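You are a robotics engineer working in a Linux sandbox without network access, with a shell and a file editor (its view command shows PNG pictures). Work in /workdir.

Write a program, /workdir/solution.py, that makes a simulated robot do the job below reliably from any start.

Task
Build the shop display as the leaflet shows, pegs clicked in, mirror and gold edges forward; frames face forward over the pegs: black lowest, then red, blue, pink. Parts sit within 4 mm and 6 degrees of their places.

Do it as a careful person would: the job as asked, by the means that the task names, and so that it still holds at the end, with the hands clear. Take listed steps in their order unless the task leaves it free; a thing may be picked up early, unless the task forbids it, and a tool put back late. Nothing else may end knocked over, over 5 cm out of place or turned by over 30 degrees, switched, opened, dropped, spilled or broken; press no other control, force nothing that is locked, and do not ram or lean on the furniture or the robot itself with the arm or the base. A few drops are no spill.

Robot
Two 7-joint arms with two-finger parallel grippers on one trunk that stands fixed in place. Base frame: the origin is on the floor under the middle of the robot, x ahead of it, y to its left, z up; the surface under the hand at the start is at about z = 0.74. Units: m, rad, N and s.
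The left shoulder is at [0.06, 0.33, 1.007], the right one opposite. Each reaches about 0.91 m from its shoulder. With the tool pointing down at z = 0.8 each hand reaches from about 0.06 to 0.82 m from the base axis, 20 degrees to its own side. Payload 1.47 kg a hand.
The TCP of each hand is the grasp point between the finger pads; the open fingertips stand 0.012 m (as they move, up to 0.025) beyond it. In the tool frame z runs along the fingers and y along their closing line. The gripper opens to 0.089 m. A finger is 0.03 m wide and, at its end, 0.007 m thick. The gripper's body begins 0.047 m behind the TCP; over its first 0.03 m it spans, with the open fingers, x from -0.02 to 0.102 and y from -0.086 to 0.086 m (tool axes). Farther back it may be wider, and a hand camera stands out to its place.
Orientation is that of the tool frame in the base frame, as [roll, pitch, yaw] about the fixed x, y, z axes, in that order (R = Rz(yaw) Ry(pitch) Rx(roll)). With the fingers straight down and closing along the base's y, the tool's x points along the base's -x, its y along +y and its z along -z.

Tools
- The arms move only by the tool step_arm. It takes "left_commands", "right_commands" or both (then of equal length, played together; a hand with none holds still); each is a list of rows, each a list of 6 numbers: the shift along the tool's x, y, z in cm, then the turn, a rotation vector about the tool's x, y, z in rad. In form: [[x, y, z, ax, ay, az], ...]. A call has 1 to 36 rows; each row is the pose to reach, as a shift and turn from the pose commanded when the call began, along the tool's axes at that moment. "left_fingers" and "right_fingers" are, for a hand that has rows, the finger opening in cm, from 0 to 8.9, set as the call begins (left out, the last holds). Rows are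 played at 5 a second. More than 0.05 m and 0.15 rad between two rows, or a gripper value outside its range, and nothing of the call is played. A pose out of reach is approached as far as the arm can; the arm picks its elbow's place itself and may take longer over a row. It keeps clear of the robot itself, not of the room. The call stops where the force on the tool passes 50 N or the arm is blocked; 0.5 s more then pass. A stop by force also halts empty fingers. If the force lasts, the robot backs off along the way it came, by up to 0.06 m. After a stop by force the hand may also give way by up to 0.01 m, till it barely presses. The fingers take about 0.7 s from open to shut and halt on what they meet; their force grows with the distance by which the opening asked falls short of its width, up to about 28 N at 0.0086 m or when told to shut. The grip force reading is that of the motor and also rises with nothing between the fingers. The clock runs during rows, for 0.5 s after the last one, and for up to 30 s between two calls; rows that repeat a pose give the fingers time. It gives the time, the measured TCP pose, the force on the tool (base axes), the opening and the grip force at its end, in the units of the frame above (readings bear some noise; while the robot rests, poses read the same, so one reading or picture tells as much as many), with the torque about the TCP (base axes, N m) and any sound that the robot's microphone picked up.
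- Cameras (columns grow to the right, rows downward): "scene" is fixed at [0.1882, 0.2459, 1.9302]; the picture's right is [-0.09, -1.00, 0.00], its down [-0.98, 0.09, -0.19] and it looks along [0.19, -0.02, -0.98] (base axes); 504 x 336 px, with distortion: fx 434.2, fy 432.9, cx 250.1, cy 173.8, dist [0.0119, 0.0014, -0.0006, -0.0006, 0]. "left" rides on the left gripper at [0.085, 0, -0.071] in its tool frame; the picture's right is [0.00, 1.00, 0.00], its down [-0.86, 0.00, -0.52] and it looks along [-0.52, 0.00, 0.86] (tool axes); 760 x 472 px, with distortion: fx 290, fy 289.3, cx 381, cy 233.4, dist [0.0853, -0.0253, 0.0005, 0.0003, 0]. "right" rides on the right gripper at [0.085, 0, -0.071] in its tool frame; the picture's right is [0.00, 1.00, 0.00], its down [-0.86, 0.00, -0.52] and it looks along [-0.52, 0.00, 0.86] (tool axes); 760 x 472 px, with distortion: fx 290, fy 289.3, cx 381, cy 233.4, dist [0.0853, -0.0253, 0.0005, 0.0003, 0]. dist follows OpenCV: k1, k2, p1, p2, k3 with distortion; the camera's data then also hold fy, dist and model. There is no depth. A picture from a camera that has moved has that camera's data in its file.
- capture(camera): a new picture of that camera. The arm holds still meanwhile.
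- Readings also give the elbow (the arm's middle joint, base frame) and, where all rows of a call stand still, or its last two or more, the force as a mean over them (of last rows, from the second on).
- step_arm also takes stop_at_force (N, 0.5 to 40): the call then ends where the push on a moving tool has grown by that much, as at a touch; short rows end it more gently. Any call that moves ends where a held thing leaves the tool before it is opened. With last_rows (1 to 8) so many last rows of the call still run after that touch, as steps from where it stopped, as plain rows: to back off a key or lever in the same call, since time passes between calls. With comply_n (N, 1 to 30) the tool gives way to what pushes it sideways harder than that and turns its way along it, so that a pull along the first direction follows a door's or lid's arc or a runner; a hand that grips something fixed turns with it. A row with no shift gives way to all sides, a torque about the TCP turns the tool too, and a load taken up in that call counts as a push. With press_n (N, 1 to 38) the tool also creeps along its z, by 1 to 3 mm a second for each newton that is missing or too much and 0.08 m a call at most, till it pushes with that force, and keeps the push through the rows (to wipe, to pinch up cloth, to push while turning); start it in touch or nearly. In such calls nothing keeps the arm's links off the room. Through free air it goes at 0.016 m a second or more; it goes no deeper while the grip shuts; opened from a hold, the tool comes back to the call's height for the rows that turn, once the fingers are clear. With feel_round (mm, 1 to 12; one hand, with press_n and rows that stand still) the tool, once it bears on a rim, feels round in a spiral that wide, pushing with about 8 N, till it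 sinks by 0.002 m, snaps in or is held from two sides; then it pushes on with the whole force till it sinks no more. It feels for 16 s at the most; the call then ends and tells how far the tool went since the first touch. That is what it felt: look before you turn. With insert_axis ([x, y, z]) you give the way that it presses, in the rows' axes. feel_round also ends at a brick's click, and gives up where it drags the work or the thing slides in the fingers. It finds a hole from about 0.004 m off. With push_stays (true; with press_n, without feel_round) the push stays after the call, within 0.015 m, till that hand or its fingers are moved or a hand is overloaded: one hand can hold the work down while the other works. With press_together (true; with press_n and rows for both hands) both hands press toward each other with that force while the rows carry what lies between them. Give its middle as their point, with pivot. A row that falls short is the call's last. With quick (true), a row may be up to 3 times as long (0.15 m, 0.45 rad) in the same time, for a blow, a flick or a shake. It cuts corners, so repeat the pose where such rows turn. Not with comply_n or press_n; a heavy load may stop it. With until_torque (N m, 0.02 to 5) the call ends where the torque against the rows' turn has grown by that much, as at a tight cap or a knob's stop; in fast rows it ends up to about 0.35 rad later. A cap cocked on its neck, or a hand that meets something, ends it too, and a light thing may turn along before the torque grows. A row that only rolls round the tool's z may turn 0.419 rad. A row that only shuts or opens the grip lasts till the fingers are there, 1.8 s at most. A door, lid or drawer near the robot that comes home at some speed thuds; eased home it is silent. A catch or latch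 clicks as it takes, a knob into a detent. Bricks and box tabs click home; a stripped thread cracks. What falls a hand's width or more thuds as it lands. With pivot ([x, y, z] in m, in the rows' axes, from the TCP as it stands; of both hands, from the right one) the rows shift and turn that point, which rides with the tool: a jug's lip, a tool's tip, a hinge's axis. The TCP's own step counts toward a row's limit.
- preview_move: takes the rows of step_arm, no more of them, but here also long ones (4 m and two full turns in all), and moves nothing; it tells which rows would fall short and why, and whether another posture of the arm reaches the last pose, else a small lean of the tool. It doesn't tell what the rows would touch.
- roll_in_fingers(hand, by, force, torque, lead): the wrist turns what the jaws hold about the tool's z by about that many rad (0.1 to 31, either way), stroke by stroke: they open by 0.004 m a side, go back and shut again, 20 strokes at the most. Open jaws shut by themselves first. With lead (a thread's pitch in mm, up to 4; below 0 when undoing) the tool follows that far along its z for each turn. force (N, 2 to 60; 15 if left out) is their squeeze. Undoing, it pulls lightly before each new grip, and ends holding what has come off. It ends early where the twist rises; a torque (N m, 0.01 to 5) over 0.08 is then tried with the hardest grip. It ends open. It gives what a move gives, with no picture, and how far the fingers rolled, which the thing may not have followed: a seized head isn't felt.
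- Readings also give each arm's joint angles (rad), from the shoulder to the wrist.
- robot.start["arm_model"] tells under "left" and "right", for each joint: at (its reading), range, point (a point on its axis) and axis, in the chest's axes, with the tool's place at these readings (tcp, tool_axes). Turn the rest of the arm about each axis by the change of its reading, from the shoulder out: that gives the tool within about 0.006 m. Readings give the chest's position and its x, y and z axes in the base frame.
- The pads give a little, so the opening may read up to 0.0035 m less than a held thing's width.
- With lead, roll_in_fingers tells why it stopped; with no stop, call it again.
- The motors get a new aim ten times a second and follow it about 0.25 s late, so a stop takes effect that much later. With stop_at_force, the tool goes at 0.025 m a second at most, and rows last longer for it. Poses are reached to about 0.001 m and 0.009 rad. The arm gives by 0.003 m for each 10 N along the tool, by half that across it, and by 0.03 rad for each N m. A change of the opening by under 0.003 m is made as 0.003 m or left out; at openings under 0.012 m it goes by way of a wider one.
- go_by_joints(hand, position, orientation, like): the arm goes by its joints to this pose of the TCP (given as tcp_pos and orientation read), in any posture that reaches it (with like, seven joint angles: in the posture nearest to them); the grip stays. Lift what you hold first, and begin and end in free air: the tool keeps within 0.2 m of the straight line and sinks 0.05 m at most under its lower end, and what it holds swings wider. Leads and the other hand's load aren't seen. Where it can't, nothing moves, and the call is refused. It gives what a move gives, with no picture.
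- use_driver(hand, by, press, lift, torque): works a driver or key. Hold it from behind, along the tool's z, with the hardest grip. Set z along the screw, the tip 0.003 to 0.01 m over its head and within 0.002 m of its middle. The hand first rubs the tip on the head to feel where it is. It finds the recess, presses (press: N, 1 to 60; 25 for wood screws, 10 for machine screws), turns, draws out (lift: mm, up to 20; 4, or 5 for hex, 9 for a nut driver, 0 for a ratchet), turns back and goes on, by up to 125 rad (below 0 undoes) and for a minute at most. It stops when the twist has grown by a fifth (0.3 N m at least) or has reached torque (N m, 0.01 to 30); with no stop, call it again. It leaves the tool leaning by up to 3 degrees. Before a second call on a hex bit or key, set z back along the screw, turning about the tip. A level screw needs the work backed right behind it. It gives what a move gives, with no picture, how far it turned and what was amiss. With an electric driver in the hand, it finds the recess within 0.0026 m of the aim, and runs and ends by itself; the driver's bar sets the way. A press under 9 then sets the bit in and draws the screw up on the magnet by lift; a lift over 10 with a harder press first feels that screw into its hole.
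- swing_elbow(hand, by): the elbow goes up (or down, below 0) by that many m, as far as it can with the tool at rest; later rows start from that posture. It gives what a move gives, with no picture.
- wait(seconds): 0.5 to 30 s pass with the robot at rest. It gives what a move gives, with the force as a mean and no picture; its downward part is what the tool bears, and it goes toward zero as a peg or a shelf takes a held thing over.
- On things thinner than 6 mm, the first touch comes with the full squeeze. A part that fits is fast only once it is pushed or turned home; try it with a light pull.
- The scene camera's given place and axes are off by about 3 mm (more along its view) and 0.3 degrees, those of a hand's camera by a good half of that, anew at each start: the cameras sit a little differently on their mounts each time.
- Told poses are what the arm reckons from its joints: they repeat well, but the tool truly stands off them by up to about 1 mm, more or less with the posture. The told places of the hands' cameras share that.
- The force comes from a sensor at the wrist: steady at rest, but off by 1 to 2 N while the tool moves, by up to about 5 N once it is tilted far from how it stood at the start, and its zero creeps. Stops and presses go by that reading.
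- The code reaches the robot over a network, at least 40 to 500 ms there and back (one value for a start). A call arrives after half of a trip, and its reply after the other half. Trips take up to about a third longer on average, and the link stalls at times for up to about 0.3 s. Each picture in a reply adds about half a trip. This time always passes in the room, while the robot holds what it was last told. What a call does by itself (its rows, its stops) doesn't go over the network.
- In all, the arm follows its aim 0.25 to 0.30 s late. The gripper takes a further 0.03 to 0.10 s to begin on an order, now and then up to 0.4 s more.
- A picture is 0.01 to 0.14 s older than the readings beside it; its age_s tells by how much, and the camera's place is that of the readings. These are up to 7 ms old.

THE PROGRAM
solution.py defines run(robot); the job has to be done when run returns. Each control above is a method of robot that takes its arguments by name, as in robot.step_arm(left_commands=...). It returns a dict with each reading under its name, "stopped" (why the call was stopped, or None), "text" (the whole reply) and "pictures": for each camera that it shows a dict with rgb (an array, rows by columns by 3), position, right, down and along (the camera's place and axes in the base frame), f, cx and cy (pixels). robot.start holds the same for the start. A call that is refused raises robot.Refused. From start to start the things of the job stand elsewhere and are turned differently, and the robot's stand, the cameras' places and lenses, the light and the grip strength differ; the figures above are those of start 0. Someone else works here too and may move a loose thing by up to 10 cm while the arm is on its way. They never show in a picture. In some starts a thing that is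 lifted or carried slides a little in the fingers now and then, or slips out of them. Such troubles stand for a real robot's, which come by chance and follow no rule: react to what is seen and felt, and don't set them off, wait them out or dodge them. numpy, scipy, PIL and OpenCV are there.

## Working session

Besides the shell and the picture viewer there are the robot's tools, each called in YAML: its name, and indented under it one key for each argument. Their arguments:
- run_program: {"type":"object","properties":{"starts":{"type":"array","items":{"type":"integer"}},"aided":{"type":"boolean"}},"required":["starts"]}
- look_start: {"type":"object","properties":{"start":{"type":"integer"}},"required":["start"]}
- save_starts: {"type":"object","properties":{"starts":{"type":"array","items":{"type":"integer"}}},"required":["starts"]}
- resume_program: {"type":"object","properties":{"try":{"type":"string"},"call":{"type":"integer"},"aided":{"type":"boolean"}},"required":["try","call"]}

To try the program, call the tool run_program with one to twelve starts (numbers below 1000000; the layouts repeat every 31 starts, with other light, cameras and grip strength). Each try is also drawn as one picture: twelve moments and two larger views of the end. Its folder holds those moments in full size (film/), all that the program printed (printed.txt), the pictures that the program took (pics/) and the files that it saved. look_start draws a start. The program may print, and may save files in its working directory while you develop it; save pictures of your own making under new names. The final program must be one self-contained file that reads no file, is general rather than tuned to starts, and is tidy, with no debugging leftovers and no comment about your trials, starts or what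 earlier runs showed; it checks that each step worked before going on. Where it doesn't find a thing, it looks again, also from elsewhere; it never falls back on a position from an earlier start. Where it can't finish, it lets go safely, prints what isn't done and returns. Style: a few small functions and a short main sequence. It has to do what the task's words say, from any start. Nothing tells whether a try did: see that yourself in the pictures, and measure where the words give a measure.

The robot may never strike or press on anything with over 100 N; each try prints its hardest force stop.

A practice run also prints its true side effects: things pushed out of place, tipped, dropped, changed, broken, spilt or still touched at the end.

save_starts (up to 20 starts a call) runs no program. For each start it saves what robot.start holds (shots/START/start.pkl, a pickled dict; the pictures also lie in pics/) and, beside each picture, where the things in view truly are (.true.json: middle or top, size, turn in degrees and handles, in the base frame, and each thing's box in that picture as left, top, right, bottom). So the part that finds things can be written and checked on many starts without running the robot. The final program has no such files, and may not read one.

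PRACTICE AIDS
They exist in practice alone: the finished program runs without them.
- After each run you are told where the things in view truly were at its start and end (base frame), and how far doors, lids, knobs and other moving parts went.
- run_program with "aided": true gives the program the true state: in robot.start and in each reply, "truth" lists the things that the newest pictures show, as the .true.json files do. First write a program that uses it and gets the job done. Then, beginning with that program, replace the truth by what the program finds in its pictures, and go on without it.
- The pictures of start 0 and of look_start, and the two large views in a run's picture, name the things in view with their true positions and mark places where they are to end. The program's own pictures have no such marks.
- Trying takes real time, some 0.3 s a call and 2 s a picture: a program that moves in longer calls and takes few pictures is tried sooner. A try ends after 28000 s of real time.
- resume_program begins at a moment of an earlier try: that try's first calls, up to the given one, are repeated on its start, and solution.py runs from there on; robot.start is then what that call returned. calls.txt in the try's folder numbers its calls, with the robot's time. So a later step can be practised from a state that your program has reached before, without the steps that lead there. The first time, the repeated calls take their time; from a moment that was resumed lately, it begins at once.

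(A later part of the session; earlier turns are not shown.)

```bash
cd /workdir; cat src/c_arms.py src/d_parts.py
```

```text
# ---------------------------------------------------------------- the arms

CURVE = np.array([[math.comb(5, k) * t ** k * (1 - t) ** (5 - k) for k in range(6)] for t in np.linspace(0, 1, 49)])


class Trouble(Exception):
    """A step has not worked."""


class NoWay(Trouble):
    """A hand can't get to a pose."""


class Chain:
    """The joints of one arm: where they put the tool, and which angles reach a pose."""
    EASY = np.array([1.1, -0.3, -0.7, 2.0, 0, 1.3, 0])
    PULL = np.array([0, 0.15, 0.08, 0, 0.05, 0, 0])

    def __init__(self, model, chest):
        self.zero = np.array(model['at'])
        self.points, self.axes = place(chest, np.array(model['point'])), unit(model['axis'] @ chest[:3, :3].T)
        self.tool = chest @ pose(model['tcp'], turn_of(np.transpose(model['tool_axes'])))
        self.low, self.high = np.transpose(model['range']) + [[0.15], [-0.15]]
        self.low[3], self.low[6], self.high[6] = 0.5, self.low[6] + 0.07, self.high[6] - 0.07
        self.twists = np.zeros((7, 1, 4, 4))
        self.twists[:, 0, :3] = np.dstack([np.cross(np.eye(3), self.axes[:, None]), np.cross(self.points, self.axes)])

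    def forward(self, joints):
        """The tool's pose, and a point and the axis of each joint."""
        angles = (joints - self.zero).T[..., None, None]
        turns = np.eye(4) + np.sin(angles) * self.twists + (1 - np.cos(angles)) * (self.twists @ self.twists)
        frames = np.stack(list(itertools.accumulate(turns, np.matmul)), 1)
        points, axes = (np.einsum('njab,jb->nja', frames[..., :3, :3], v) for v in (self.points, self.axes))
        return frames[:, -1] @ self.tool, points + frames[..., :3, 3], axes

    def solve(self, tools, near=None):
        """Angles with the elbow up, and whether they reach each pose with room left in all joints."""
        joints = np.broadcast_to(self.EASY if near is None else near, (len(tools), 7)).copy()
        for stage in range(24):
            now, points, axes = self.forward(joints)
            errors = np.c_[(tools - now)[:, :3, 3], 0.3 * (tools - now)[:, :3, 2]]
            slopes = np.dstack([np.cross(axes, now[:, None, :3, 3] - points), 0.3 * np.cross(axes, now[:, None, :3, 2])])
            drift = self.PULL * (self.EASY - joints) * (near is None and stage < 16)
            left = errors[..., None] - slopes.swapaxes(1, 2) @ drift[..., None]
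            steps = (slopes @ np.linalg.solve(slopes.swapaxes(1, 2) @ slopes + 4e-4 * np.eye(6), left))[..., 0] + drift
            steps /= np.maximum(1, np.abs(steps).max(1, keepdims=True) / 0.5)
            joints = np.clip(joints + steps, self.low, self.high)
        roll = np.arctan2((np.cross(now[:, :3, 0], tools[:, :3, 0]) * axes[:, 6]).sum(1), (now * tools)[:, :3, 0].sum(1))
        joints[:, 6] = (joints[:, 6] + roll + math.pi) % (2 * math.pi) - math.pi
        return joints, (length(errors) < 1.5 * MM) & (np.abs(joints[:, 6]) < self.high[6])

    def track(self, joints, tools):
        """The angles that the robot gets to along a path, as it turns its joints by the least amounts."""
        trail = []
        for tool in tools:
            for _ in range(3):
                (now,), (points,), (axes,) = self.forward(joints[None])
                slopes = np.c_[np.cross(axes, now[:3, 3] - points), axes]
                error = np.r_[(tool - now)[:3, 3], turn_of(tool @ inverse(now))]
                joints = joints + slopes @ np.linalg.solve(slopes.T @ slopes + 1e-5 * np.eye(6), error)
            trail.append(joints)
        return np.array(trail)

    def overrun(self, trail, tools):
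        """How much the joints fail these poses, and come nearer to the ends of their ranges than is safe or than at first."""
        beyond, missed = np.maximum(self.low - trail, trail - self.high) - 0.05, offset(self.forward(trail)[0], tools)[0] - MM
        return np.maximum(0, beyond - np.maximum(0, beyond[0] + 0.02)).max() + np.maximum(0, missed).sum()

    def links(self, joints, first=1):
        """Cubes along the arm from the elbow to the gripper, or from the upper arm on."""
        tools, points, _ = self.forward(joints)
        forearm = np.linspace(points[:, 3], points[:, 4], 5)
        centres = np.stack([points[:, [1, 3]].mean(1), *forearm, place(tools, -0.25 * Z), place(tools, -0.19 * Z)], 1)
        cubes = np.tile(joined(box('white', half, half, half) for half in (60, 65, 60, 55, 50, 52, 45, 40)), (len(joints), 1))
        cubes['pose'][..., :3, 3] = centres
        return cubes[:, first:]


def strain(joints, bend=0.5):
    """A cost for a nearly stretched arm, and for a wrist that is less bent than this or near the end of its turn."""
    return np.maximum(0, np.c_[1 - joints[:, 3], bend - joints[:, 5], np.abs(joints[:, 6]) - 2.5]) @ (4, 3 * bend, 3)


def straight(start, end, step):
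    turn = turn_of(inverse(start) @ end)
    count = math.ceil(max(length((end - start)[:3, 3]) / step, length(turn) / min(0.12, 4 * step), 1))
    shares = np.linspace(0, 1, count + 1)[1:, None]
    return pose(shares * (end - start)[:3, 3]) @ start @ pose(turn=shares * turn)


def offset(a, b, point=np.zeros(3)):
    """How far a point of a body lies apart in two poses, and the angle between them."""
    return length(place(a, point) - place(b, point)), length(turn_of(inverse(a) @ b))


class Arm:
    """One arm with its gripper and camera. Rows count from the commanded pose, which is kept as its aim."""
    GIVE = np.array([0.2, 0.2, 0.45]) * MM  # For each newton along the tool's axes.

    def __init__(self, robot, side):
        self.robot, self.side, self.sign = robot, side, 1 if side == 'left' else -1
        start, picture = robot.start, robot.start['pictures'][side]
        self.chain = Chain(start['arm_model'][side], pose_of(*start['chest axes'], start['chest position']))
        self.read(start)
        self.aim, self.idle, self.gain, self.held, self.grip, self.clicks = self.pose, self.load, 1, None, None, 0
        self.mount = inverse(self.pose) @ pose_of(*(picture[key] for key in ('right', 'down', 'along', 'position')))

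    def read(self, reply):
        at, angles, joints, self.width, force, moment = (reply[f'{self.side}_{name}'] for name in (
            'tcp_pos', 'orientation', 'joint angles', 'gripper_width', 'force', 'moment'))
        self.pose = pose(at, Rotation.from_euler('xyz', angles).as_rotvec())
        self.joints, self.load = np.array(joints), np.array([force, moment])

    def rest(self):
        """Where the hand waits: out of the way or, with a load, high over the bench. Its wrist turns no more than need be."""
        tool = pointing_down(0.45, 0.36 * self.sign, 1.2) if self.held else pointing_down(0.3, 0.62 * self.sign, 1.12)
        return self.chain.forward(np.c_[self.chain.solve(tool[None])[0][:, :6], np.clip(self.joints[6], -2.4, 2.4)])[0][0]

    def parked(self):
        return offset(self.aim, self.rest())[0] < 0.02

    def hand(self):
        """The gripper and what it holds, in the tool frame."""
        load = [moved(self.held.kind.shape.boxes, self.grip)] if self.held else []
        return joined([gripper(self.width), *load])

    def bodies(self, joints):
        return np.hstack([moved(self.hand(), self.chain.forward(joints)[0]), self.chain.links(joints)])

    def boxes(self):
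        return joined([moved(self.hand(), self.pose), self.chain.links(self.joints[None], 0)[0]])

    def astray(self):
        """How far the arm has worked itself from the posture that its moves are planned with; too far from 1 on."""
        elbows = self.chain.forward(np.r_[self.chain.solve(self.aim[None])[0], [self.joints]])[1][:, 3]
        return max(length(elbows[0] - elbows[1]) / 0.13, np.abs(self.joints[[0, 2]]).max() - 1.2)

    def straighten(self, obstacles):
        """Goes back to the planned posture with the hand where it is, if there is room for that."""
        (joints,), (reached,) = self.chain.solve(self.aim[None])
        if reached and clearance(self.bodies(np.linspace(self.joints, joints, 12)), obstacles, 0.07).min() > 0.06:
            angles = Rotation.from_matrix(self.aim[:3, :3]).as_euler('xyz').tolist()
            with contextlib.suppress(self.robot.Refused):
                self.heed(self.robot.go_by_joints(hand=self.side, position=self.aim[:3, 3].tolist(), orientation=angles, like=joints.tolist()))
                self.settle()

    def play(self, poses, opening=None, **options):
        """Goes through the poses, and tells whether it was stopped short."""
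        if opening is not None:
            options[f'{self.side}_fingers'] = 100 * np.clip(opening, 0, 0.089)
        for rows in np.array_split(poses, math.ceil(len(poses) / 36)):
            steps = inverse(self.aim) @ rows
            options[f'{self.side}_commands'] = np.c_[100 * steps[:, :3, 3], turn_of(steps)].tolist()
            try:
                reply = self.robot.step_arm(**options)
            except self.robot.Refused as refusal:
                raise NoWay(f'the {self.side} arm refused: {refusal}') from None
            self.read(reply)
            stopped, nearest = reply['stopped'] or 'out of reach' in reply['text'], rows[offset(rows, self.pose)[0].argmin()]
            on_line = pose((self.pose - nearest)[:3, 3]) @ nearest
            self.aim = on_line if "row's line" in reply['text'] else self.pose if stopped else rows[-1]
            self.heed(reply)
            if stopped:
                return True
        return False

    def heed(self, reply):
        """Counts clicks and keeps up with the held thing. Raises Trouble if that has slipped out."""
        self.clicks += 'snap' in reply['text']
        self.read(self.robot.wait(seconds=1) if 'left the tool' in reply['text'] else reply)
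        if self.held:
            thing, thing.pose = self.held, self.pose @ self.grip
            if self.width < 1.5 * MM:
                self.held, thing.fallen, thing.lost, thing.pose = None, True, True, lowered(thing)
                self.set_fingers(0.03)
                raise Trouble(f'the {thing.kind.name} slipped out of the fingers')

    def settle(self):
        """In free air: takes the load as idle, and the measured pose as the aim where the two have come apart."""
        apart, angle = offset(self.pose, self.aim)
        self.idle = self.load
        self.aim = self.pose if angle > 0.012 else pose((self.pose - self.aim)[:3, 3] * (apart > 2 * MM)) @ self.aim

    def through(self, goals, step):
        return np.concatenate([straight(a, b, step) for a, b in zip([self.aim, *goals], goals)])

    def shift(self, by, step=0.015):
        self.play(self.through([pose(by) @ self.aim], step))

    def creep(self, goals, step, force):
        """Goes slowly from goal to goal, counting from the measured pose, and tells whether it has met that force."""
        return self.play(self.through(goals @ inverse(self.pose) @ self.aim, step), stop_at_force=force)

    def follow(self, path, opening):
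        """Goes along a route and tells whether it got to the end. If it didn't, it goes back a little the way it came."""
        path = np.r_[self.through(path[:1], 0.04), path[1:]]
        trail, stopped = np.r_[[self.aim], path], self.play(path, opening)
        if stopped:
            done = sum(offset(trail, self.pose) * np.array([[1], [0.3]])).argmin()
            self.play(self.through(trail[max(done - 1, 0)::-1][:4], 0.045))
        self.settle()
        return not stopped

    def set_fingers(self, opening):
        self.play(np.array([self.aim] * 2), opening)

    def bear(self, force, rounds):
        """Presses down with a force, and with none sideways, until that is reached, something clicks or gives way."""
        clicks, axes, start = self.clicks, self.aim[:3, :3], self.pose
        for _ in range(rounds):
            excess = (self.load - self.idle)[0] - force * Z
            if length(excess) > 1.5 + 0.1 * force and self.clicks == clicks and offset(self.pose, start)[0] < 4 * MM:
                self.shift(axes @ (self.GIVE * (excess @ axes)), 0.003)

    def feel_round(self, force):
        """Presses down and feels round for the opening."""
        if not self.play(np.array([self.aim] * 5), press_n=force, feel_round=3, insert_axis=(-self.aim[2, :3]).tolist()):
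            self.bear(2, 2)
            self.aim = self.pose

    def route(self, goal, obstacles):
        """Poses along a curve to the goal that keeps clear of the obstacles and within the joints' ranges, or None.

        Ever higher arches are tried first. Then the best of them is bent at random, with less and less room demanded.
        """
        last, reached = self.chain.solve(goal[None])
        ends, ends_at = np.r_[[self.joints], last], np.array([self.aim, goal])
        guides, near, room = ends_at[[0, 0, 1, 1]], ends[[0, 0, 1, 1]], clearance(self.bodies(ends), obstacles)[:, None] - 2 * MM

        def lack(joints, ease):
            path = self.chain.forward(joints)[0]
            away = np.array([sum(offset(path, end) * np.array([[1], [0.1]])) for end in ends_at])
            wanted = np.minimum(0.02 * ease, (room + 0.15 * ease * away).min(0))
            wayward = np.r_[min(0.2, *ends_at[:, 0, 3] - 0.02) - path[:, 0, 3], path[:, 2, 3] - max(1.33, *ends_at[:, 2, 3] + 0.02)]
            return np.maximum(0, np.r_[wanted - clearance(self.bodies(joints), obstacles), wayward]).sum(), away.min(0)

        heights = guides[:, 2, 3] - guides[:, 2, 3].min()
        arches = [np.outer(np.maximum(0, rise - heights), Z) for rise in (0, 0.03, 0.06, 0.1, 0.15, 0.2, 0.27)]
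        least, best, checks = math.inf, None, 0
        for ease in np.linspace(1, 0.3, 150) if reached[0] else ():
            shifts = arches.pop(0) if arches else best + RANDOM.normal(size=(4, 3)) * 0.05 * (RANDOM.random((4, 1)) < 0.6)
            bends = np.c_[self.chain.solve(pose(np.clip(shifts, -0.2, 0.3)) @ guides, near)[0][:, :6], near[:, 6]]
            joints = CURVE @ np.r_[ends[:1], np.clip(bends, near - 1.2, near + 1.2), ends[1:]]
            short, away = lack(joints, ease)
            if not short and checks < 25:
                path, checks = np.r_[self.paced(joints, away), goal[None]], checks + 1
                real = self.chain.track(self.joints, path)
                short = lack(real, 0.6 * ease)[0] + self.chain.overrun(real, path)
                if not short:
                    return path
            if short / ease < least:
                least, best = short / ease, shifts
        return None

    def paced(self, joints, away):
        """Poses along a path, as far apart as rows may be, but closer near its ends."""
        path = self.chain.forward(joints)[0]
        rows = (offset(path[:-1], path[1:]) / np.array([[0.044], [0.13]])).max(0)
        rows = np.r_[0, np.cumsum(rows * (1 + 1.5 * np.exp(-away[1:] / 0.03)))]
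        marks = np.linspace(0, rows[-1], math.ceil(rows[-1]) + 2)[1:]
        return self.chain.forward(np.transpose([np.interp(marks, rows, angles) for angles in joints.T]))[0]

    def picture(self):
        return self.robot.capture(camera=self.side)['pictures'][self.side]

    def view(self, picture, tool, in_the_way=()):
        return View(picture, tool @ self.mount, joined([moved(gripper(self.width)[:-1], tool), *in_the_way]), self.gain)

    def calibrate(self, pictures):
        """Takes the camera's brightness from the green top and its true mount from the open fingers."""
        red, green, blue = np.concatenate([picture['rgb'][::4, ::4].reshape(-1, 3) for picture in pictures]).T.astype(float)
        self.gain = (160 / np.percentile(green[(green > 1.35 * red) & (green > 1.05 * blue) & (green > 50)], 75)) ** 0.8
        self.mount = calibrated(self.mount, [View(picture, self.mount, joined([]), self.gain) for picture in pictures], self.width)


def raised(where, height):
    return pose(height * Z) @ where


def lowered(thing):
    """The pose of a thing if it went straight down to the bench."""
    return raised(thing.pose, TABLE - corners(thing.boxes())[..., 2].min())


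def pointing_down(x, y, z, outward=0):
    return pose((x, y, z), -outward * Y) @ pose(turn=math.pi * X)


def random_turns(count, lean):
    """Turns of a tool that points down, rolled anyhow and leaning by up to about so much."""
    leans = np.clip(RANDOM.normal(size=(count, 3)) * (0.53, 0.53, 0), -1, 1) * lean
    return pose(turn=leans) @ pose(turn=np.outer(RANDOM.uniform(0, 2 * math.pi, count), Z)) @ pointing_down(0, 0, 0)


# ---------------------------------------------------------------- how each part is held and where it goes

GRASP = np.dtype([('tool', float, (4, 4)), ('entry', float, (4, 4)), ('at', float, 3), ('width', float), ('opening', float),
                  ('cost', float), ('taking', BOX, 15), ('leaving', BOX, 15), ('made_up', bool)])
RELEASE = 7 * MM


def swept_hand(width, opening):
    """The room that the gripper needs to go from one opening to the other."""
    hand = joined([gripper(opening), gripper(width)[:2]])
    hand['half'][6:-2] += 2 * MM
    return hand


def pinches(at, across, down, width, depth, cost=0, tilts=(0, 22, -22, 45, -45, 62, -62), lean=(0, 0, 0), spare=12, aside=0):
    """Grasps about a point of a part (mm, degrees): the pads close across it and reach so deep beyond it.

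    Each tilt turns the tool about its closing line. With a lean, the fingers come round the part askew, and
    the part turns to them as they close. They open so much wider than the part, and stand so far aside along it.
    """
    at, width, depth, opening = np.multiply(at, MM), width * MM, depth * MM, min(width + spare, 88) * MM
    grasps = []
    for tilt, side in itertools.product(np.radians(tilts), (1, -1)):
        sin, cos, back = abs(math.sin(tilt)) + 1e-9, math.cos(tilt), np.cross(across, down) * (1 if tilt >= 0 else -1)
        along, edge = cos * down - sin * back, cos * back + sin * down
        corner = at + depth * down + back * (min(depth * cos / sin, 0.03 * cos) - min(depth * sin / cos, 0.03 * sin)) / 2
        corner += aside * MM * np.cross(across, down)
        tool = pose_of(np.cross(side * across, along), side * across, along, corner - 0.015 * edge - tip_of(width) * along)
        entry = turn_about(at, np.radians(lean)) @ tool
        grasps.append((tool, entry, at, width, opening, cost + tilt ** 2 + length(np.radians(lean)) * 5,
                       moved(swept_hand(width, opening), entry), moved(swept_hand(width, width + RELEASE), tool), False))
    return np.array(grasps, GRASP)


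def panel_grasps():
    faces = [pinches(at, X, -Z, 5, depth, cost) for at, depth, cost in (
        ((0, 20, 78), 22, 0), ((0, 20, 80), 12, 0.5), ((0, 64, 100), 20, 1), ((0, -14, 54), 14, 1.5))]
    edges = [pinches(at, across, way * X, width, 1.3, cost, (0, 25, -25, 45, -45)) for way in (1, -1)
             for at, across, width, cost in (((0, -36, 33.5), Z, 67, 1), ((0, 100, 140), Y, 22, 4), ((0, -86, 19.5), Z, 39, 5))]
    return faces + edges


def shelf_grasps():
    deep = [pinches((x, 0, 2.5), Y, way * Z, 48, 9, abs(x) / 50, spare=14) for way in (1, -1) for x in (0, 28, -28, 68, -68)]
    flat = [pinches((x, 0, 2.5), Y, way * Z, 48, 1.3, 2 + abs(x) / 50, (0, 25, -25, 45, -45)) for way in (1, -1) for x in (0, 45, -45)]
    leaning = [pinches((0, 0, 2.5), Y, way * Z, 48, 6, 0.5, (0, 22, -22), (lean, 0, 0), 16) for way in (1, -1) for lean in (10, -10)]
    faces = [pinches((x, -14 * way, 2.5), Z, way * Y, 5, 10, 3, (0, 45, -45)) for way in (1, -1) for x in (0, 55, -55)]
    return deep + flat + leaning + faces


def peg_grasps():
    sides = (X, Y, unit(X + Y), unit(X - Y))
    upright = [pinches((0, 0, 15), across, -Z, 13, depth, cost, (0,)) for across in sides for depth, cost in ((7.5, 0), (5.5, 1))]
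    by_stem = [pinches((0, 0, -6.4), X, -Y, 13, 5.2, 0, (0,)), *(pinches((0, 0, 5), across, Z, 13, 3.6, 1, (0,)) for across in sides)]
    lying = [pinches((0, 0, 11), across, -Y, width, 5.2, cost, (0, 25, -25, 45, -45, 60, -60), (0, lean, 0), 16)
             for across, width, cost in ((X, 13, 0), (Z, 21, 1)) for lean in (0, 22, -22)]
    askew = [(X, 13, lean, 16 + abs(lean) / 8) for lean in range(-60, 61, 12)] + [(Z, 21, lean, 14) for lean in (0, 11, -11, 22, -22)]
    in_a_gap = [pinches((0, 0, 11), across, -Y, width, 5.2, 2 + abs(aside) / 10, (0, 14, -14, 26, -26), (0, lean, 0), spare, aside)
                for across, width, lean, spare in askew for aside in (0, 4, -4, 8, -8)]
    return upright + by_stem + lying + in_a_gap


def mirror_grasps():
    faces = [pinches((x, 0, 88), Y, -Z, 4, 14, abs(x) / 60) for x in (0, 40, -40)]
    ends = [pinches((72 * way, 0, 70), Y, -way * X, 4, 12, 2, (0, 22, -22, 40, -40)) for way in (1, -1)]
    rim = [(x, z, down) for x in (0, 40, -40, 72, -72) for z, down in ((93, -Z), (7, Z))]
    rim += [(83 * way, z, -way * X) for way in (1, -1) for z in (18, 50, 82)]
    shallow = [pinches((x, 0, z), Y, down, 4, 9, 4) for x, z, down in rim]
    tab = [pinches((0, -way, 117), X, way * Y, 60, depth, 6 - depth, (0,)) for way in (1, -1) for depth in (4, 2.1, 1.4, 0.7)]
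    far = [pinches((0, -2 * way, 108.4), X, way * Y, 60, 3, 7, (25, -25, 40, -40)) for way in (1, -1)]
    return faces + ends + shallow + tab + far


def sign_grasps(long, thick, high):
    faces = [pinches((x * long, 0, high - below), Y, -Z, thick, depth, abs(x) + cost)
             for x in (0, 0.3, -0.3) for below, depth, cost in ((10, high - 24, 0), (4, 3, 1.5))]
    leaning = [pinches((x * long, 0, high - 12), Y, -Z, thick, 8, abs(x), (0, 30, -30), (lean, 0, 0), 14 + 0.35 * abs(lean))
               for x in (0, 0.3, -0.3) for lean in (25, -25, 45, -45) if thick > 10]
    edges = [pinches((x * long, 0, high / 2), Z, way * Y, high, thick / 2 - 1.2, 1 + abs(x), (0, 25, -25, 45, -45))
             for x in (0, 0.3, -0.3) for way in (1, -1)]
    return faces + leaning + edges + [pinches((0.3 * way * long, 0, 8), Y, Z, thick, 6, 2, (0, 45, -45)) for way in (1, -1)]


def unyielding(grasps):
    """The same leaning grasps for a part that stays askew between the pads."""
    grasps['tool'], grasps['leaving'] = grasps['entry'], grasps['taking']
    return grasps


def frame_grasps():
    top = [pinches((x, y, 30), Y, -Z, width, depth, cost, spare=10)
           for x, y, width, depth, cost in ((32, 5.5, 19, 16, 0.3), (0, 7, 24, 8, 1), (-36, 9.5, 28, 14, 1))]
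    end = [pinches((x, 4, 24), Y, -Z, width, 10, cost, tilts, spare=11)
           for x, width, cost, tilts in ((54, 15.5, -1, (-35, -50, -65)), (64, 13.5, -0.5, (-62, -68, -75)))]
    leaning = [pinches((x, y, 28), Y, -Z, width, 8, 1, (0, 30, -30), (lean, 0, 0), 12 + 0.35 * abs(lean))
               for x, y, width in ((36, 5, 18), (-36, 9.5, 28)) for lean in (25, -25, 45, -45)]
    leaning += [pinches((x, -2.5, 23.3), Z, Y, 45.7, 4, 2, (0, 25, -25, 45, -45), (20, 0, 0)) for x in (34.4, -34.4)]
    flat = [pinches((x, y, 23.3), Z, way * Y, 45.7, depth, 2, (0, 25, -25, 45, -45))
            for x in (34.4, -34.4) for way, y, depth in ((-1, -3, 0.6), (1, -2.5, 5))]
    foot = [pinches((x, -2, 5), Y, Z, 5, 6, 2, (0, 25, -25), (lean, 0, 0), 16) for x in (28, -28) for lean in (0, -25)]
    return top + end + [unyielding(grasps) for grasps in leaning] + flat + foot


def varied(grasps, shape):
    """These grasps shifted, tilted and leant at random, as far as the open fingers still come round the part."""
    count, tip = len(grasps), 0.018 * Z
    slides, leans = (RANDOM.normal(size=(count, 6)) * RANDOM.random((count, 1)) * spread
                     for spread in ((0.1 * shape.size, 0, MM, 0, 0.3, 0), (0, 2 * MM, 0, 0.15, 0, 0.15)))
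    slide, lean = (pose(tip + steps[:, :3], steps[:, 3:]) @ pose(-tip) for steps in (slides, leans))
    for name, boxes, motion in (('entry', 'taking', slide @ lean), ('tool', 'leaving', slide)):
        grasps[boxes]['pose'] = (grasps[name] @ motion @ inverse(grasps[name]))[:, None] @ grasps[boxes]['pose']
        grasps[name] = grasps[name] @ motion
    grasps['cost'], grasps['made_up'] = grasps['cost'] + 10 * length(leans[:, 3:]), True
    pads = np.array([box('black', 10, width / 2 / MM, tip_of(width) / MM - np.array([15, 2.5])) for width in grasps['width']])
    pads['pose'] = grasps['tool'][:, None] @ pads['pose']
    return grasps[(clearance(pads, shape.boxes) < 0) & (clearance(grasps['taking'][:, :-2], shape.boxes) > 1.5 * MM)]


@dataclass(eq=False)
class Kind:
    """A sort of thing: its shape, how it can lie, how it is held, and how it goes into its seat."""
    name: str
    shape: Shape
    lies: tuple = ((0, 0, 0),)  # The turns (degrees) in which it rests on the bench; it is put aside in the first.
    twins: tuple = ((0, 0, 0),)  # The turns that leave it as it is.
    grasps: list = ()
    depth: float = 0  # How far it sinks into or over what takes it (mm).
    sidestep: float = 0  # How far in front of its seat it comes down (mm).
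    drop: float = 0  # How far above its seat it is let go, for want of room for the fingers (mm).
    blank: tuple = ()  # Spans along x and z of a patch of its face that has print only when it is upside down (mm).
    push: float = 12  # The force to feel it home with; none for what is only set down.
    wobble: float = 0.008  # How much it may stand askew between the pads.

    def __post_init__(self):
        turns = pose(turn=np.radians(self.lies))
        self.resting = pose(np.outer(TABLE - place(turns, self.shape.corners)[..., 2].min(1), Z)) @ turns
        self.twins = np.array([turn_about(self.shape.centre, turn) for turn in np.radians(self.twins)])
        self.face = np.eye(3)[np.ptp(self.shape.corners, axis=0).argmin()]
        self.hull = box('grey', *np.c_[self.shape.corners.min(0), self.shape.corners.max(0)] / MM)
        grasps = np.concatenate([np.zeros(0, GRASP), *self.grasps])
        self.grasps = grasps[clearance(grasps['taking'][:, :-2], self.shape.boxes) > 2 * MM] if len(grasps) else grasps

    def nearest_rest(self, where):
        return np.argmax(self.resting[:, 2, :3] @ where[2, :3])


FLAT, TWO_SIDED = ((90, 0, 0), (-90, 0, 0)), ((0, 0, 0), (0, 0, 180))
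FRAME_LIES = [(turn, 0, 0) for turn in (0, 90, -75, -110, -147)]
KINDS = {kind.name: kind for kind in (
    Kind('plinth', PLINTH),
    Kind('side panel', PANEL, ((0, 90, 0), (0, -90, 0)), grasps=panel_grasps(), depth=12),
    Kind('shelf', SHELF, grasps=shelf_grasps(), depth=5, sidestep=4),
    Kind('peg', PEG, (FLAT[0], (180, 0, 0)), [(0, 0, turn) for turn in range(0, 360, 30)], peg_grasps(), depth=5, push=5),
    Kind('mirror', MIRROR, FLAT, grasps=mirror_grasps(), depth=34),
    Kind('header', HEADER, ((0, 0, 0), *FLAT), TWO_SIDED, sign_grasps(150, 12, 40), depth=12, blank=((-31, -25), (13, 27)), push=8),
    Kind('name plate', PLATE, FLAT, TWO_SIDED, sign_grasps(100, 4, 34), depth=6, drop=4, blank=((-38, 38), (12, 16)), push=8),
    *(Kind(f'{paint} frame', shape, FRAME_LIES, grasps=frame_grasps(), depth=16, push=0, wobble=0.08)
      for paint, shape in FRAMES.items()))}


@dataclass(eq=False)
class Thing:
    kind: Kind
    pose: np.ndarray
    lost: bool = False
    fallen: bool = False
    missing: bool = False

    def __post_init__(self):
        self.origin, self.shunned, self.remedies = self.pose, np.zeros((2, len(self.kind.grasps))), []

    def boxes(self):
        return moved(self.kind.shape.boxes, self.pose)

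    def centre(self):
        return place(self.pose, self.kind.shape.centre)


@dataclass(eq=False)
class Seat:
    """A place in the display, in the plinth's frame, with the seats that bear it and the thing that is in it."""
    kind: Kind
    at: np.ndarray
    on: list
    thing: Thing = None
    clicked: bool = True

    def __post_init__(self):
        self.shunned = np.zeros((2, len(self.kind.grasps)))
        self.leeway = 1 if self.kind.push else 0.8  # The misfit that passes; it grows a little with each check.


def leaflet_seats():
    """The plinth's seat and then all others in the order of the leaflet."""
    def seat(name, at, *on):
        return Seat(KINDS[name], pose(np.multiply(at, MM)), list(on))

    plinth = seat('plinth', (0, 0, 0))
    panels = [seat('side panel', (x, 9, 8), plinth) for x in (78, -78)]
    shelves = [seat('shelf', (0, 50 * k - 77, 42 + 28 * k), *panels) for k in range(4)]
    pegs = [seat('peg', (0, 50 * k - 88, 42 + 28 * k), shelves[k]) for k in range(4)]
    mirror = seat('mirror', (0, 109, 124), *panels)
    signs = [seat('header', (0, 109, 224), mirror), seat('name plate', (0, -116, 10), plinth)]
    frames = [seat(f'{paint} frame', (0, 50 * k - 86.3, 47 + 28 * k), shelves[k], pegs[k]) for k, paint in enumerate(FRAMES)]
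    return [plinth, *panels, *shelves, *pegs, mirror, *signs, *frames]
```

```bash
cd /workdir; cat src/e_bench.py
```

```text
# ---------------------------------------------------------------- keeping track of the bench

BASES = moved(cylinder('white', 112, (0, 1100)), pose([(0.06, 0.33, 0), (0.06, -0.33, 0)])).ravel()
SEEN = 0.3  # The share of its edges from which a thing counts as seen.
STOCK = (  # Things that are looked for together, each with its place in the group (mm).
    [(KINDS['plinth'], (0, 0, 0))],
    [(Kind('mirror rack', MIRROR_RACK), (0, 0, 0)), (KINDS['mirror'], (0, 0, 4)), (KINDS['name plate'], (0, -72, 6))],
    [(Kind('panel rack', PANEL_RACK), (0, 0, 0)), *((KINDS['side panel'], (x, 0, 4)) for x in (-24, 24))],
    [(Kind('rails', RAILS), (0, 0, 0)), *((KINDS['shelf'], (0, 78 * k - 117, 12)) for k in range(4))],
    [(Kind('leaflet', LEAFLET), (0, 0, 0))],
    [(Kind('carton', CARTON), (0, 0, 0))],
    [(Kind('dish', DISH, grasps=[pinches((0, 0, 10), across, -Z, 50, 6) for across in (X, Y)]), (0, 0, 0))])
SINGLES = ['header', *(f'{paint} frame' for paint in FRAMES), *['peg'] * 4]
IN_RACK = {'header': pose((0, 0, TABLE + 6 * MM)), 'peg': pose((0, 0, TABLE + 12 * MM))}


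@functools.cache
def shape_of(*seats):
    return Shape(*(moved(seat.kind.shape.boxes, seat.at) for seat in seats))


class Bench:
    """The arms, the things as they were last seen, and the seats of the display."""

    def __init__(self, robot):
        self.arms = [Arm(robot, side) for side in ('left', 'right')]
        self.seats, self.things, self.outline, self.site = leaflet_seats(), [], None, None

    @property
    def plinth(self):
        return self.seats[0].thing

    @property
    def dish(self):
        return next(thing for thing in self.things if thing.kind.shape is DISH)

    def other(self, arm):
        return self.arms[arm is self.arms[0]]

    def built(self):
        return [seat for seat in self.seats if seat.thing]

    def parts(self):
        return [thing for thing in self.things if any(thing.kind is seat.kind for seat in self.seats[1:])]

    def loose(self, kind=None):
        """The parts that are not in the display yet, of one kind or of all; those in sight and near come first."""
        seated = [seat.thing for seat in self.seats]
        things = [thing for thing in self.parts() if thing not in seated and kind in (None, thing.kind)]
        return sorted(things, key=lambda thing: (thing.lost, thing.pose[0, 3]))

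    def boxes(self, *without):
        return joined(thing.boxes() for thing in self.things if thing not in without and not thing.missing)

    def obstacles(self, arm):
        return joined([TOP, BASES, self.boxes(*(each.held for each in self.arms)), self.other(arm).boxes()])

    def sighted(self, thing):
        """The shape by which a thing is seen, and the boxes of all else. The plinth is seen with what is built on it."""
        if thing is not self.plinth:
            return thing.kind.shape, self.boxes(thing)
        firm = [seat for seat in self.built() if seat.kind.push]
        return shape_of(*firm), self.boxes(*(seat.thing for seat in firm))

    def note(self, thing, where):
        thing.pose, thing.lost, thing.missing = where, False, False
        if thing is self.plinth:
            for seat in self.built():
                seat.thing.pose = where @ seat.at
        else:
            thing.pose = max(where, lowered(thing), key=lambda each: each[2, 3])

    def enter(self, seat, thing):
        seat.thing, thing.pose, thing.lost = thing, self.plinth.pose @ seat.at, False

    def look(self, arm):
        other = self.other(arm)
        return arm.view(arm.picture(), arm.pose, [moved(gripper(other.width), other.pose)])

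    def move(self, arm, goal, opening=None):
        """Takes a hand to a pose in free air. Its fingers narrow on the way, but widen only there."""
        change, path = 0 if opening is None else opening - arm.width, arm.route(goal, self.obstacles(arm))
        if path is None:
            raise NoWay(f'the {arm.side} hand found no way')
        if not arm.follow(path, opening if change < -MM else None):
            self.other(arm).heed(arm.robot.wait(seconds=0.5))
            self.other(arm).settle()
            raise NoWay(f'the {arm.side} hand was stopped on its way')
        if change > MM:
            arm.set_fingers(opening)

    def park(self, arm, rises=3):
        """Takes an arm out of the way and puts its posture right. While it finds no way, it rises and straightens."""
        try:
            if not arm.parked():
                self.move(arm, arm.rest())
        except NoWay:
            if not rises:
                raise
            self.move(arm, raised(arm.aim, max(0.05, 1.05 - arm.aim[2, 3])))
            arm.straighten(self.obstacles(arm))
            self.park(arm, rises - 1)
        if arm.astray() > 0.5:
            arm.straighten(self.obstacles(arm))

    def travel(self, arm, goal, opening=None):
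        """Moves a hand with the other one out of its way; if need be, from high above the goal or from its place of rest."""
        other = self.other(arm)
        try:
            if not other.held:
                self.park(other)
        except NoWay:
            self.park(arm)
            self.park(other)
        if arm.astray() > 1:
            arm.straighten(self.obstacles(arm))
        with contextlib.suppress(NoWay):
            return self.move(arm, goal, opening)
        with contextlib.suppress(NoWay):
            self.move(arm, raised(goal, max(0.08, 1.08 - goal[2, 3])), opening)
            arm.straighten(self.obstacles(arm))
            return self.move(arm, goal, opening)
        self.park(arm)
        self.move(arm, goal, opening)


def overview(bench):
    """Views of the whole bench from high above it, by each empty hand; later ones are taken from other places."""
    views, first = [], bench.outline is None
    for arm, inner, outer in zip(bench.arms[::-1], (-0.03, 0.25), (-0.28, 0.55)):
        shots = []
        for x, y, outward in () if arm.held else ((0.42, outer, 0.4), (0.66, outer, 0.65), (0.66, inner, 0.65), (0.42, inner, 0.4)):
            aside = 0 if first else RANDOM.uniform(-0.12, 0.12)
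            with contextlib.suppress(NoWay):
                bench.travel(arm, pointing_down(x, y + aside, 1.1, outward), 0.089)
                shots.append((arm.picture(), arm.pose))
        if first:
            arm.calibrate([picture for picture, _ in shots])
        views += [arm.view(*shot) for shot in shots]
    return views


def levelled(shape, where, rest, level=TABLE):
    """The pose nearest to this one in which a shape rests in this way on a top at this height."""
    up, drop = where[:3, :3] @ rest[2, :3], level - TABLE + (place(rest, shape.centre) - place(where, shape.centre))[2]
    return nudged(where, shape.centre, np.r_[drop * Z, unit(np.cross(up, Z)) * math.acos(min(1, up[2]))])


def untwisted(shape, where):
    """Of the poses that look the same: a shelf's with its top up, a peg's with its y axis up or to the left."""
    if shape is SHELF and where[2, 2] < 0:
        return where @ turn_about(shape.centre, math.pi * Y)
    aim = (Z if abs(where[2, 2]) < 0.9 else Y) @ where[:3, :3]
    return where @ pose(turn=math.atan2(aim[0], aim[1]) * -Z) if shape is PEG else where


def settled(bench, thing, where):
    """The pose in which a thing lies exactly on the top below it, if it nearly does."""
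    kind, where, centre = thing.kind, untwisted(thing.kind.shape, where), place(where, thing.kind.shape.centre)
    level = centre[2] - cast(centre, -Z[None], joined([TOP, bench.boxes(thing, *bench.loose())]))[0][0]
    flat = levelled(kind.shape, where, kind.resting[kind.nearest_rest(where)], max(level, TABLE))
    rise = (place(flat, kind.shape.centre) - centre)[2]
    return flat if offset(flat, where)[1] < 0.15 + 4.5 * MM / kind.shape.size and -10 * MM < rise < 5 * MM else where


def survey(bench, views):
    """Finds all things; those that don't show are marked as lost, to be looked for again."""
    bench.outline = bench_outline(views)

    def search(shape, resting, area):
        play = Play(shape.size / 20, 0.2, MM, 0.004)
        found = find(shape, views, bench.boxes(), resting[None], play, lambda points: within(area, points) > 0.005)
        return replace(found, pose=levelled(shape, found.pose, resting))

    groups = {}
    for enough in (0.6, 0.5, SEEN, -1):
        for group in (group for group in STOCK if group[0][0].name not in groups):
            places = [pose(np.multiply(at, MM)) for _, at in group]
            shape = Shape(*(moved(kind.shape.boxes, at) for (kind, _), at in zip(group, places)))
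            found = search(shape, pose(TABLE * Z), bench.outline)
            if found.share * min(1, found.matched / 40) > enough:
                things = [Thing(kind, found.pose @ at, enough < 0) for (kind, _), at in zip(group, places)]
                groups[group[0][0].name], bench.things = things[0], bench.things + things
    bench.seats[0].thing, rack = groups['plinth'], groups['mirror rack']
    for name in SINGLES:
        thing, area = Thing(KINDS[name], None), cv2.convexHull(corners(rack.boxes())[0, :, :2].astype('f4'))[:, 0]
        found = search(thing.kind.shape, thing.kind.resting[0], bench.outline)
        if name in IN_RACK:
            racked = search(thing.kind.shape, IN_RACK[name], area)
            found = racked if racked.share > SEEN and racked.worth > 0.5 * found.worth else found
        thing.pose, thing.lost = settled(bench, thing, found.pose), found.share < SEEN
        bench.things.append(thing)


def level_play(shape):
    return Play(3 * MM, 6 * MM / shape.size, 0.25 * MM, 0.3 * MM / shape.size)


def track(bench, thing, views, far=0.006, enough=SEEN):
    """Measures a thing again near its last place. It is lost if the views should show it there and don't."""
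    shape, others = bench.sighted(thing)
    starts = [settled(bench, thing, thing.pose) if thing is bench.plinth else thing.pose]
    starts += [turned_round(shape, thing.pose)] * (thing.kind.name in SINGLES)
    found = refit(shape, views, others, starts, level_play(shape), Play(far, (0.028 / shape.size) ** 2 + far, 0, 0))
    if found.share > enough:
        bench.note(thing, untwisted(shape, found.pose))
    elif found.expected > 8 + 100 * shape.size:
        thing.lost = True


def track_held(bench, arm, aside=None):
    """Measures how the held thing sits between the pads, where it may have slid, and gives the views.

    The other hand looks at it from aside as well if that is asked for or, unless it is declined, in doubt.
    It doesn't for a peg, which the fingers hide.
    """
    thing, views = arm.held, [bench.look(arm)]
    shape, wobble, others, expected = thing.kind.shape, thing.kind.wobble, bench.boxes(thing), arm.pose @ arm.grip
    slack = min(2.5 * MM, shape.size / 20)
    firm, free, roam = (Play(shift, turn, wobble * 0.04, wobble, arm.pose[:3, 1])
                        for shift, turn in ((0.3 * MM, 0.002), (slack, 0.015), (7 * MM, 0.05)))
    stayed, slid = (fit(shape, views, others, expected, play) for play in (firm, free))
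    found = slid if slid.share > stayed.share + 0.04 else stayed
    apart, angle = offset(found.pose, expected, shape.centre)
    doubt = found.share < 1.5 * SEEN or apart > 1.3 * slack or angle > 0.08
    if shape is not PEG and (aside or aside is None and doubt):
        with contextlib.suppress(Trouble):
            views.append(look_at(bench, place(expected, shape.corners), 0.15 + shape.size / 2, views))
            found = refit(shape, views, others, [expected], replace(free, turn=0.04), roam)
            for roll in (0.2, -0.2, 0.4, -0.4, 0.6, -0.6) if found.share < 1.2 * SEEN else ():
                askew = refit(shape, views, others, [expected @ turn_about(shape.centre, roll * X)], replace(free, turn=0.04), roam)
                found = askew if askew.worth > 1.4 * found.worth else found
            bench.park(bench.other(arm))
    if found.share > SEEN:
        thing.pose, arm.grip = found.pose, inverse(arm.pose) @ found.pose
    return views


def look_at(bench, points, distance, earlier):
    """A view of these points from a side that shows them and that the earlier views were not taken from."""
    centre, count, choices = points.mean(0), 300, []
    points = RANDOM.permutation(points)[:24]
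    sizes, axes = np.linalg.svd(points - centre)[1:]
    faces = unit(1 / (sizes + MM))[:, None] * axes
    turns = random_turns(count, 0.75)
    sights = np.outer(distance + 0.14 * RANDOM.random(count) ** 3, unit(Z - 0.15 * Y))
    for arm in (arm for arm in bench.arms if not arm.held):
        other = bench.other(arm)
        obstacles = joined([TOP, BASES, bench.boxes(), *[other.boxes()] * bool(other.held)])
        tools = pose(centre - place(turns @ arm.mount, sights[:, None])[:, 0]) @ turns
        (joints, reached), eyes = arm.chain.solve(tools), place(tools, arm.mount[:3, 3])
        reached &= (clearance(arm.bodies(joints), obstacles) > 0.029) & (tools[:, 0, 3] > 0.24)
        for tool, angles, eye, cost in zip(tools[reached], joints[reached], eyes[reached], strain(joints[reached])):
            way, far = unit(eye - centre), length(eye - centre)
            hidden = cast(eye, points - eye, obstacles)[0] < 1 - 0.025 / far
            hidden = np.mean(hidden | (cast(eye, points - eye, moved(gripper(other.width), other.pose))[0] < bool(other.held)))
            alike = sum(max(0, 0.9 - length(way - unit(view.camera[:3, 3] - centre))) for view in earlier)
            cost += 0.4 * (np.abs(angles - arm.joints).max() + 3 * arm.parked()) + 3 * far / distance
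            choices.append((cost + 6 * hidden + 5 * alike + 2 * abs(way[2] - 0.8) - 4 * length(faces @ way), arm, tool))
    for _, arm, tool in sorted(choices, key=lambda choice: choice[0])[:4]:
        with contextlib.suppress(NoWay):
            bench.travel(arm, tool)
            return bench.look(arm)
    raise Trouble('no place to look from')


def look_round(bench, points, distance, count=2):
    views = []
    for _ in range(count):
        views.append(look_at(bench, points, distance, views))
    return views


def bearers(boxes):
    """The bench and those of these boxes that are wide enough for something to lie on."""
    return joined([TOP, boxes[np.where(np.abs(boxes['pose'][:, 2, :3]) < 0.5, boxes['half'], 1).min(1) > 5 * MM]])


def tumbled(kind, tops):
    """Ways in which a dropped thing may lie on these boxes: flat, or askew against something."""
    count = 600
    askew = RANDOM.random((count, 1)) < 0.4
    poses = pose(turn=RANDOM.normal(size=(count, 3)) * 0.5 * askew) @ RANDOM.choice(np.r_[kind.resting, [np.eye(4)]], count)
    levels = np.where(RANDOM.random(count) < 0.5, TABLE, RANDOM.choice(corners(tops)[..., 2].max(1), count))
    return pose(np.outer(levels - place(poses, kind.shape.corners)[..., 2].min(1), Z)) @ poses


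def face_pairs(shape, where, pairs, views, others):
    """For each view of a flat part's face: how much that is its front, and its colours at those pairs of points that show."""
    for view in views:
        eye = view.camera[:3, 3]
        front = unit(place(where, shape.centre) - eye) @ where[:3, 1]
        points = place(where if front > 0 else turned_round(shape, where), pairs)
        pixels, free = view.project(points)[0], cast(eye, points.reshape(-1, 3) - eye, joined([others, view.robot_boxes]))[0] > 0.98
        shown = (free.reshape(-1, 2) & (sample(view.valid, pixels) > 0)).all(1)
        if abs(front) > 0.3 and shown.mean() > 0.6:
            yield front, sample(view.rgb, pixels)[shown].astype(float)


def right_way_up(kind, where, views, others):
    """The pose of a sign or that pose upside down, whichever has less print on the sign's blank patch."""
    across, up = (grid.ravel() for grid in np.meshgrid(*(np.linspace(*span, 16) * MM for span in kind.blank)))
    patch, over = np.c_[across, np.full_like(up, kind.shape.corners[:, 1].min()), up], turn_about(kind.shape.centre, math.pi * Y)
    faces = face_pairs(kind.shape, where, np.stack([patch, place(over, patch)], 1), views, others)
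    return where @ over if sum(abs(front) * colours.min(2).std(0) @ (1, -1) for front, colours in faces) > 0 else where


def glass_side(where, views, others):
    """The pose of the mirror or that pose turned round, going by whether the rim of the glass shows on the face in view."""
    rim = MIRROR.edges[MIRROR.edges['paint'] == 'glass']
    pairs, against = rim['at'][:, None] + rim['out'][:, None] * np.outer((-3 * MM, 3 * MM), (1, 0, 1)), 0
    for front, colours in face_pairs(MIRROR, where, pairs, views, others):
        contrast = length(colours[:, 0] - colours[:, 1]) / length(colours[:, 1] + 10)
        against += front * (0.055 - min(0.12, np.percentile(contrast, 30)))
    return turned_round(MIRROR, where) if against > 0.01 else where


def measure(bench, thing, guess, views):
    """The fit of a part that may lie anyhow. It is taken to lie flat on something unless the views speak against that."""
    kind, shape, others = thing.kind, thing.kind.shape, bench.boxes(thing)
    play, roam = Play(4 * MM, 8 * MM / shape.size, 6 * MM, 6 * MM / shape.size), Play(6 * MM, (0.028 / shape.size) ** 2, 3 * MM, 0.1)
    found = refit(shape, views, others, [guess, turned_round(shape, guess)], play, roam)
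    where, tops = untwisted(shape, found.pose), bearers(others)
    found.pose = where
    for level in corners(tops[clearance(tops[:, None], moved(kind.hull, where)) < 0.008])[..., 2].max(1):
        flat = levelled(shape, where, kind.resting[kind.nearest_rest(where)], level)
        if np.less(offset(flat, where, shape.centre), (0.009, 0.12 + 1.5 * roam.turn)).all():
            flat = refit(shape, views, others, [flat, turned_round(shape, flat)], level_play(shape), replace(roam, lift=0, tilt=0))
            found = replace(flat, pose=untwisted(shape, flat.pose)) if flat.worth > 0.8 * found.worth else found
    if kind.blank:
        found.pose = right_way_up(kind, found.pose, views, others)
    if shape is MIRROR:
        found.pose = glass_side(found.pose, views, others)
    return found


def search_round(bench, thing, views, radius, wrong):
    """The best fit of a lost thing so near its last place, as it stood or else tumbled, but not at the wrong places."""
    (shape, others), last = bench.sighted(thing), thing.centre()
    tops = bearers(others)
    tops = tops[clearance(tops[:, None], moved(box('grey', 0, 0, 1000), pose(last)), radius) < radius]

    def inside(points):
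        gaps = clearance(moved(box('grey', 0, 0, 0), pose(points)), joined([TOP, others]), shape.size / 2)
        apart = length(points[:, None] - np.reshape(wrong, (-1, 3))).min(1, initial=1)
        near = (length((points - last)[:, :2]) < radius) & (within(bench.outline, points) > 0)
        return near & (apart > 0.02) & (gaps > -2 * MM) & (gaps < shape.size / 2.01)

    level, free = Play(shape.size / 20, 0.2, MM, 0.004), Play(shape.size / 20, 0.2, 0.005, 0.3)
    fits = [fit(shape, views, others, thing.pose, level), find(shape, views, others, thing.pose[None], level, inside)]
    if thing is not bench.plinth:
        landed = raised(lowered(thing), 1 - cast(np.r_[last[:2], TABLE + 1], -Z[None], tops)[0][0])
        fits += [refit(shape, views, others, [landed], free, Play(spread, 0.3, 6 * MM, 0.3)) for spread in (0.01, 0.025)]
        fits += [find(shape, views, others, tumbled(thing.kind, tops), free, inside) for _ in range(3)]
        fits += [find(shape, views, others, None, Play(0.02, 0.4, 0.02, 0.4), inside) for _ in range(5)]
    return max(fits, key=lambda found: found.worth * inside(place(found.pose[None], shape.centre))[0])


def seek(bench, thing):
    """Looks for a lost thing round its last place, then all over the bench, and makes sure of it from nearby."""
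    (shape, others), wrong = bench.sighted(thing), []
    for radius in (0.16, 2, 0.3, 2):
        ground = np.r_[thing.centre()[:2], TABLE + 0.02] + SIGNS * (0.05, 0.05, 0)
        views = overview(bench) if radius > 1 else look_round(bench, ground, 0.2 + radius * 0.7)
        for _ in range(2):
            guess = search_round(bench, thing, views, radius, wrong)
            if guess.share < 0.6 * SEEN:
                break
            near = look_round(bench, place(guess.pose, shape.corners), 0.15 + shape.size / 2)
            found = fit(shape, near, others, guess.pose, level_play(shape)) if thing is bench.plinth else measure(bench, thing, guess.pose, near)
            if found.share > 1.2 * SEEN:
                return bench.note(thing, found.pose)
            views = views + near
            wrong += [place(guess.pose, shape.centre)] * bool(found.share < 0.6 * SEEN)
    thing.missing = True
    raise Trouble(f'the {thing.kind.name} is nowhere to be seen')
```

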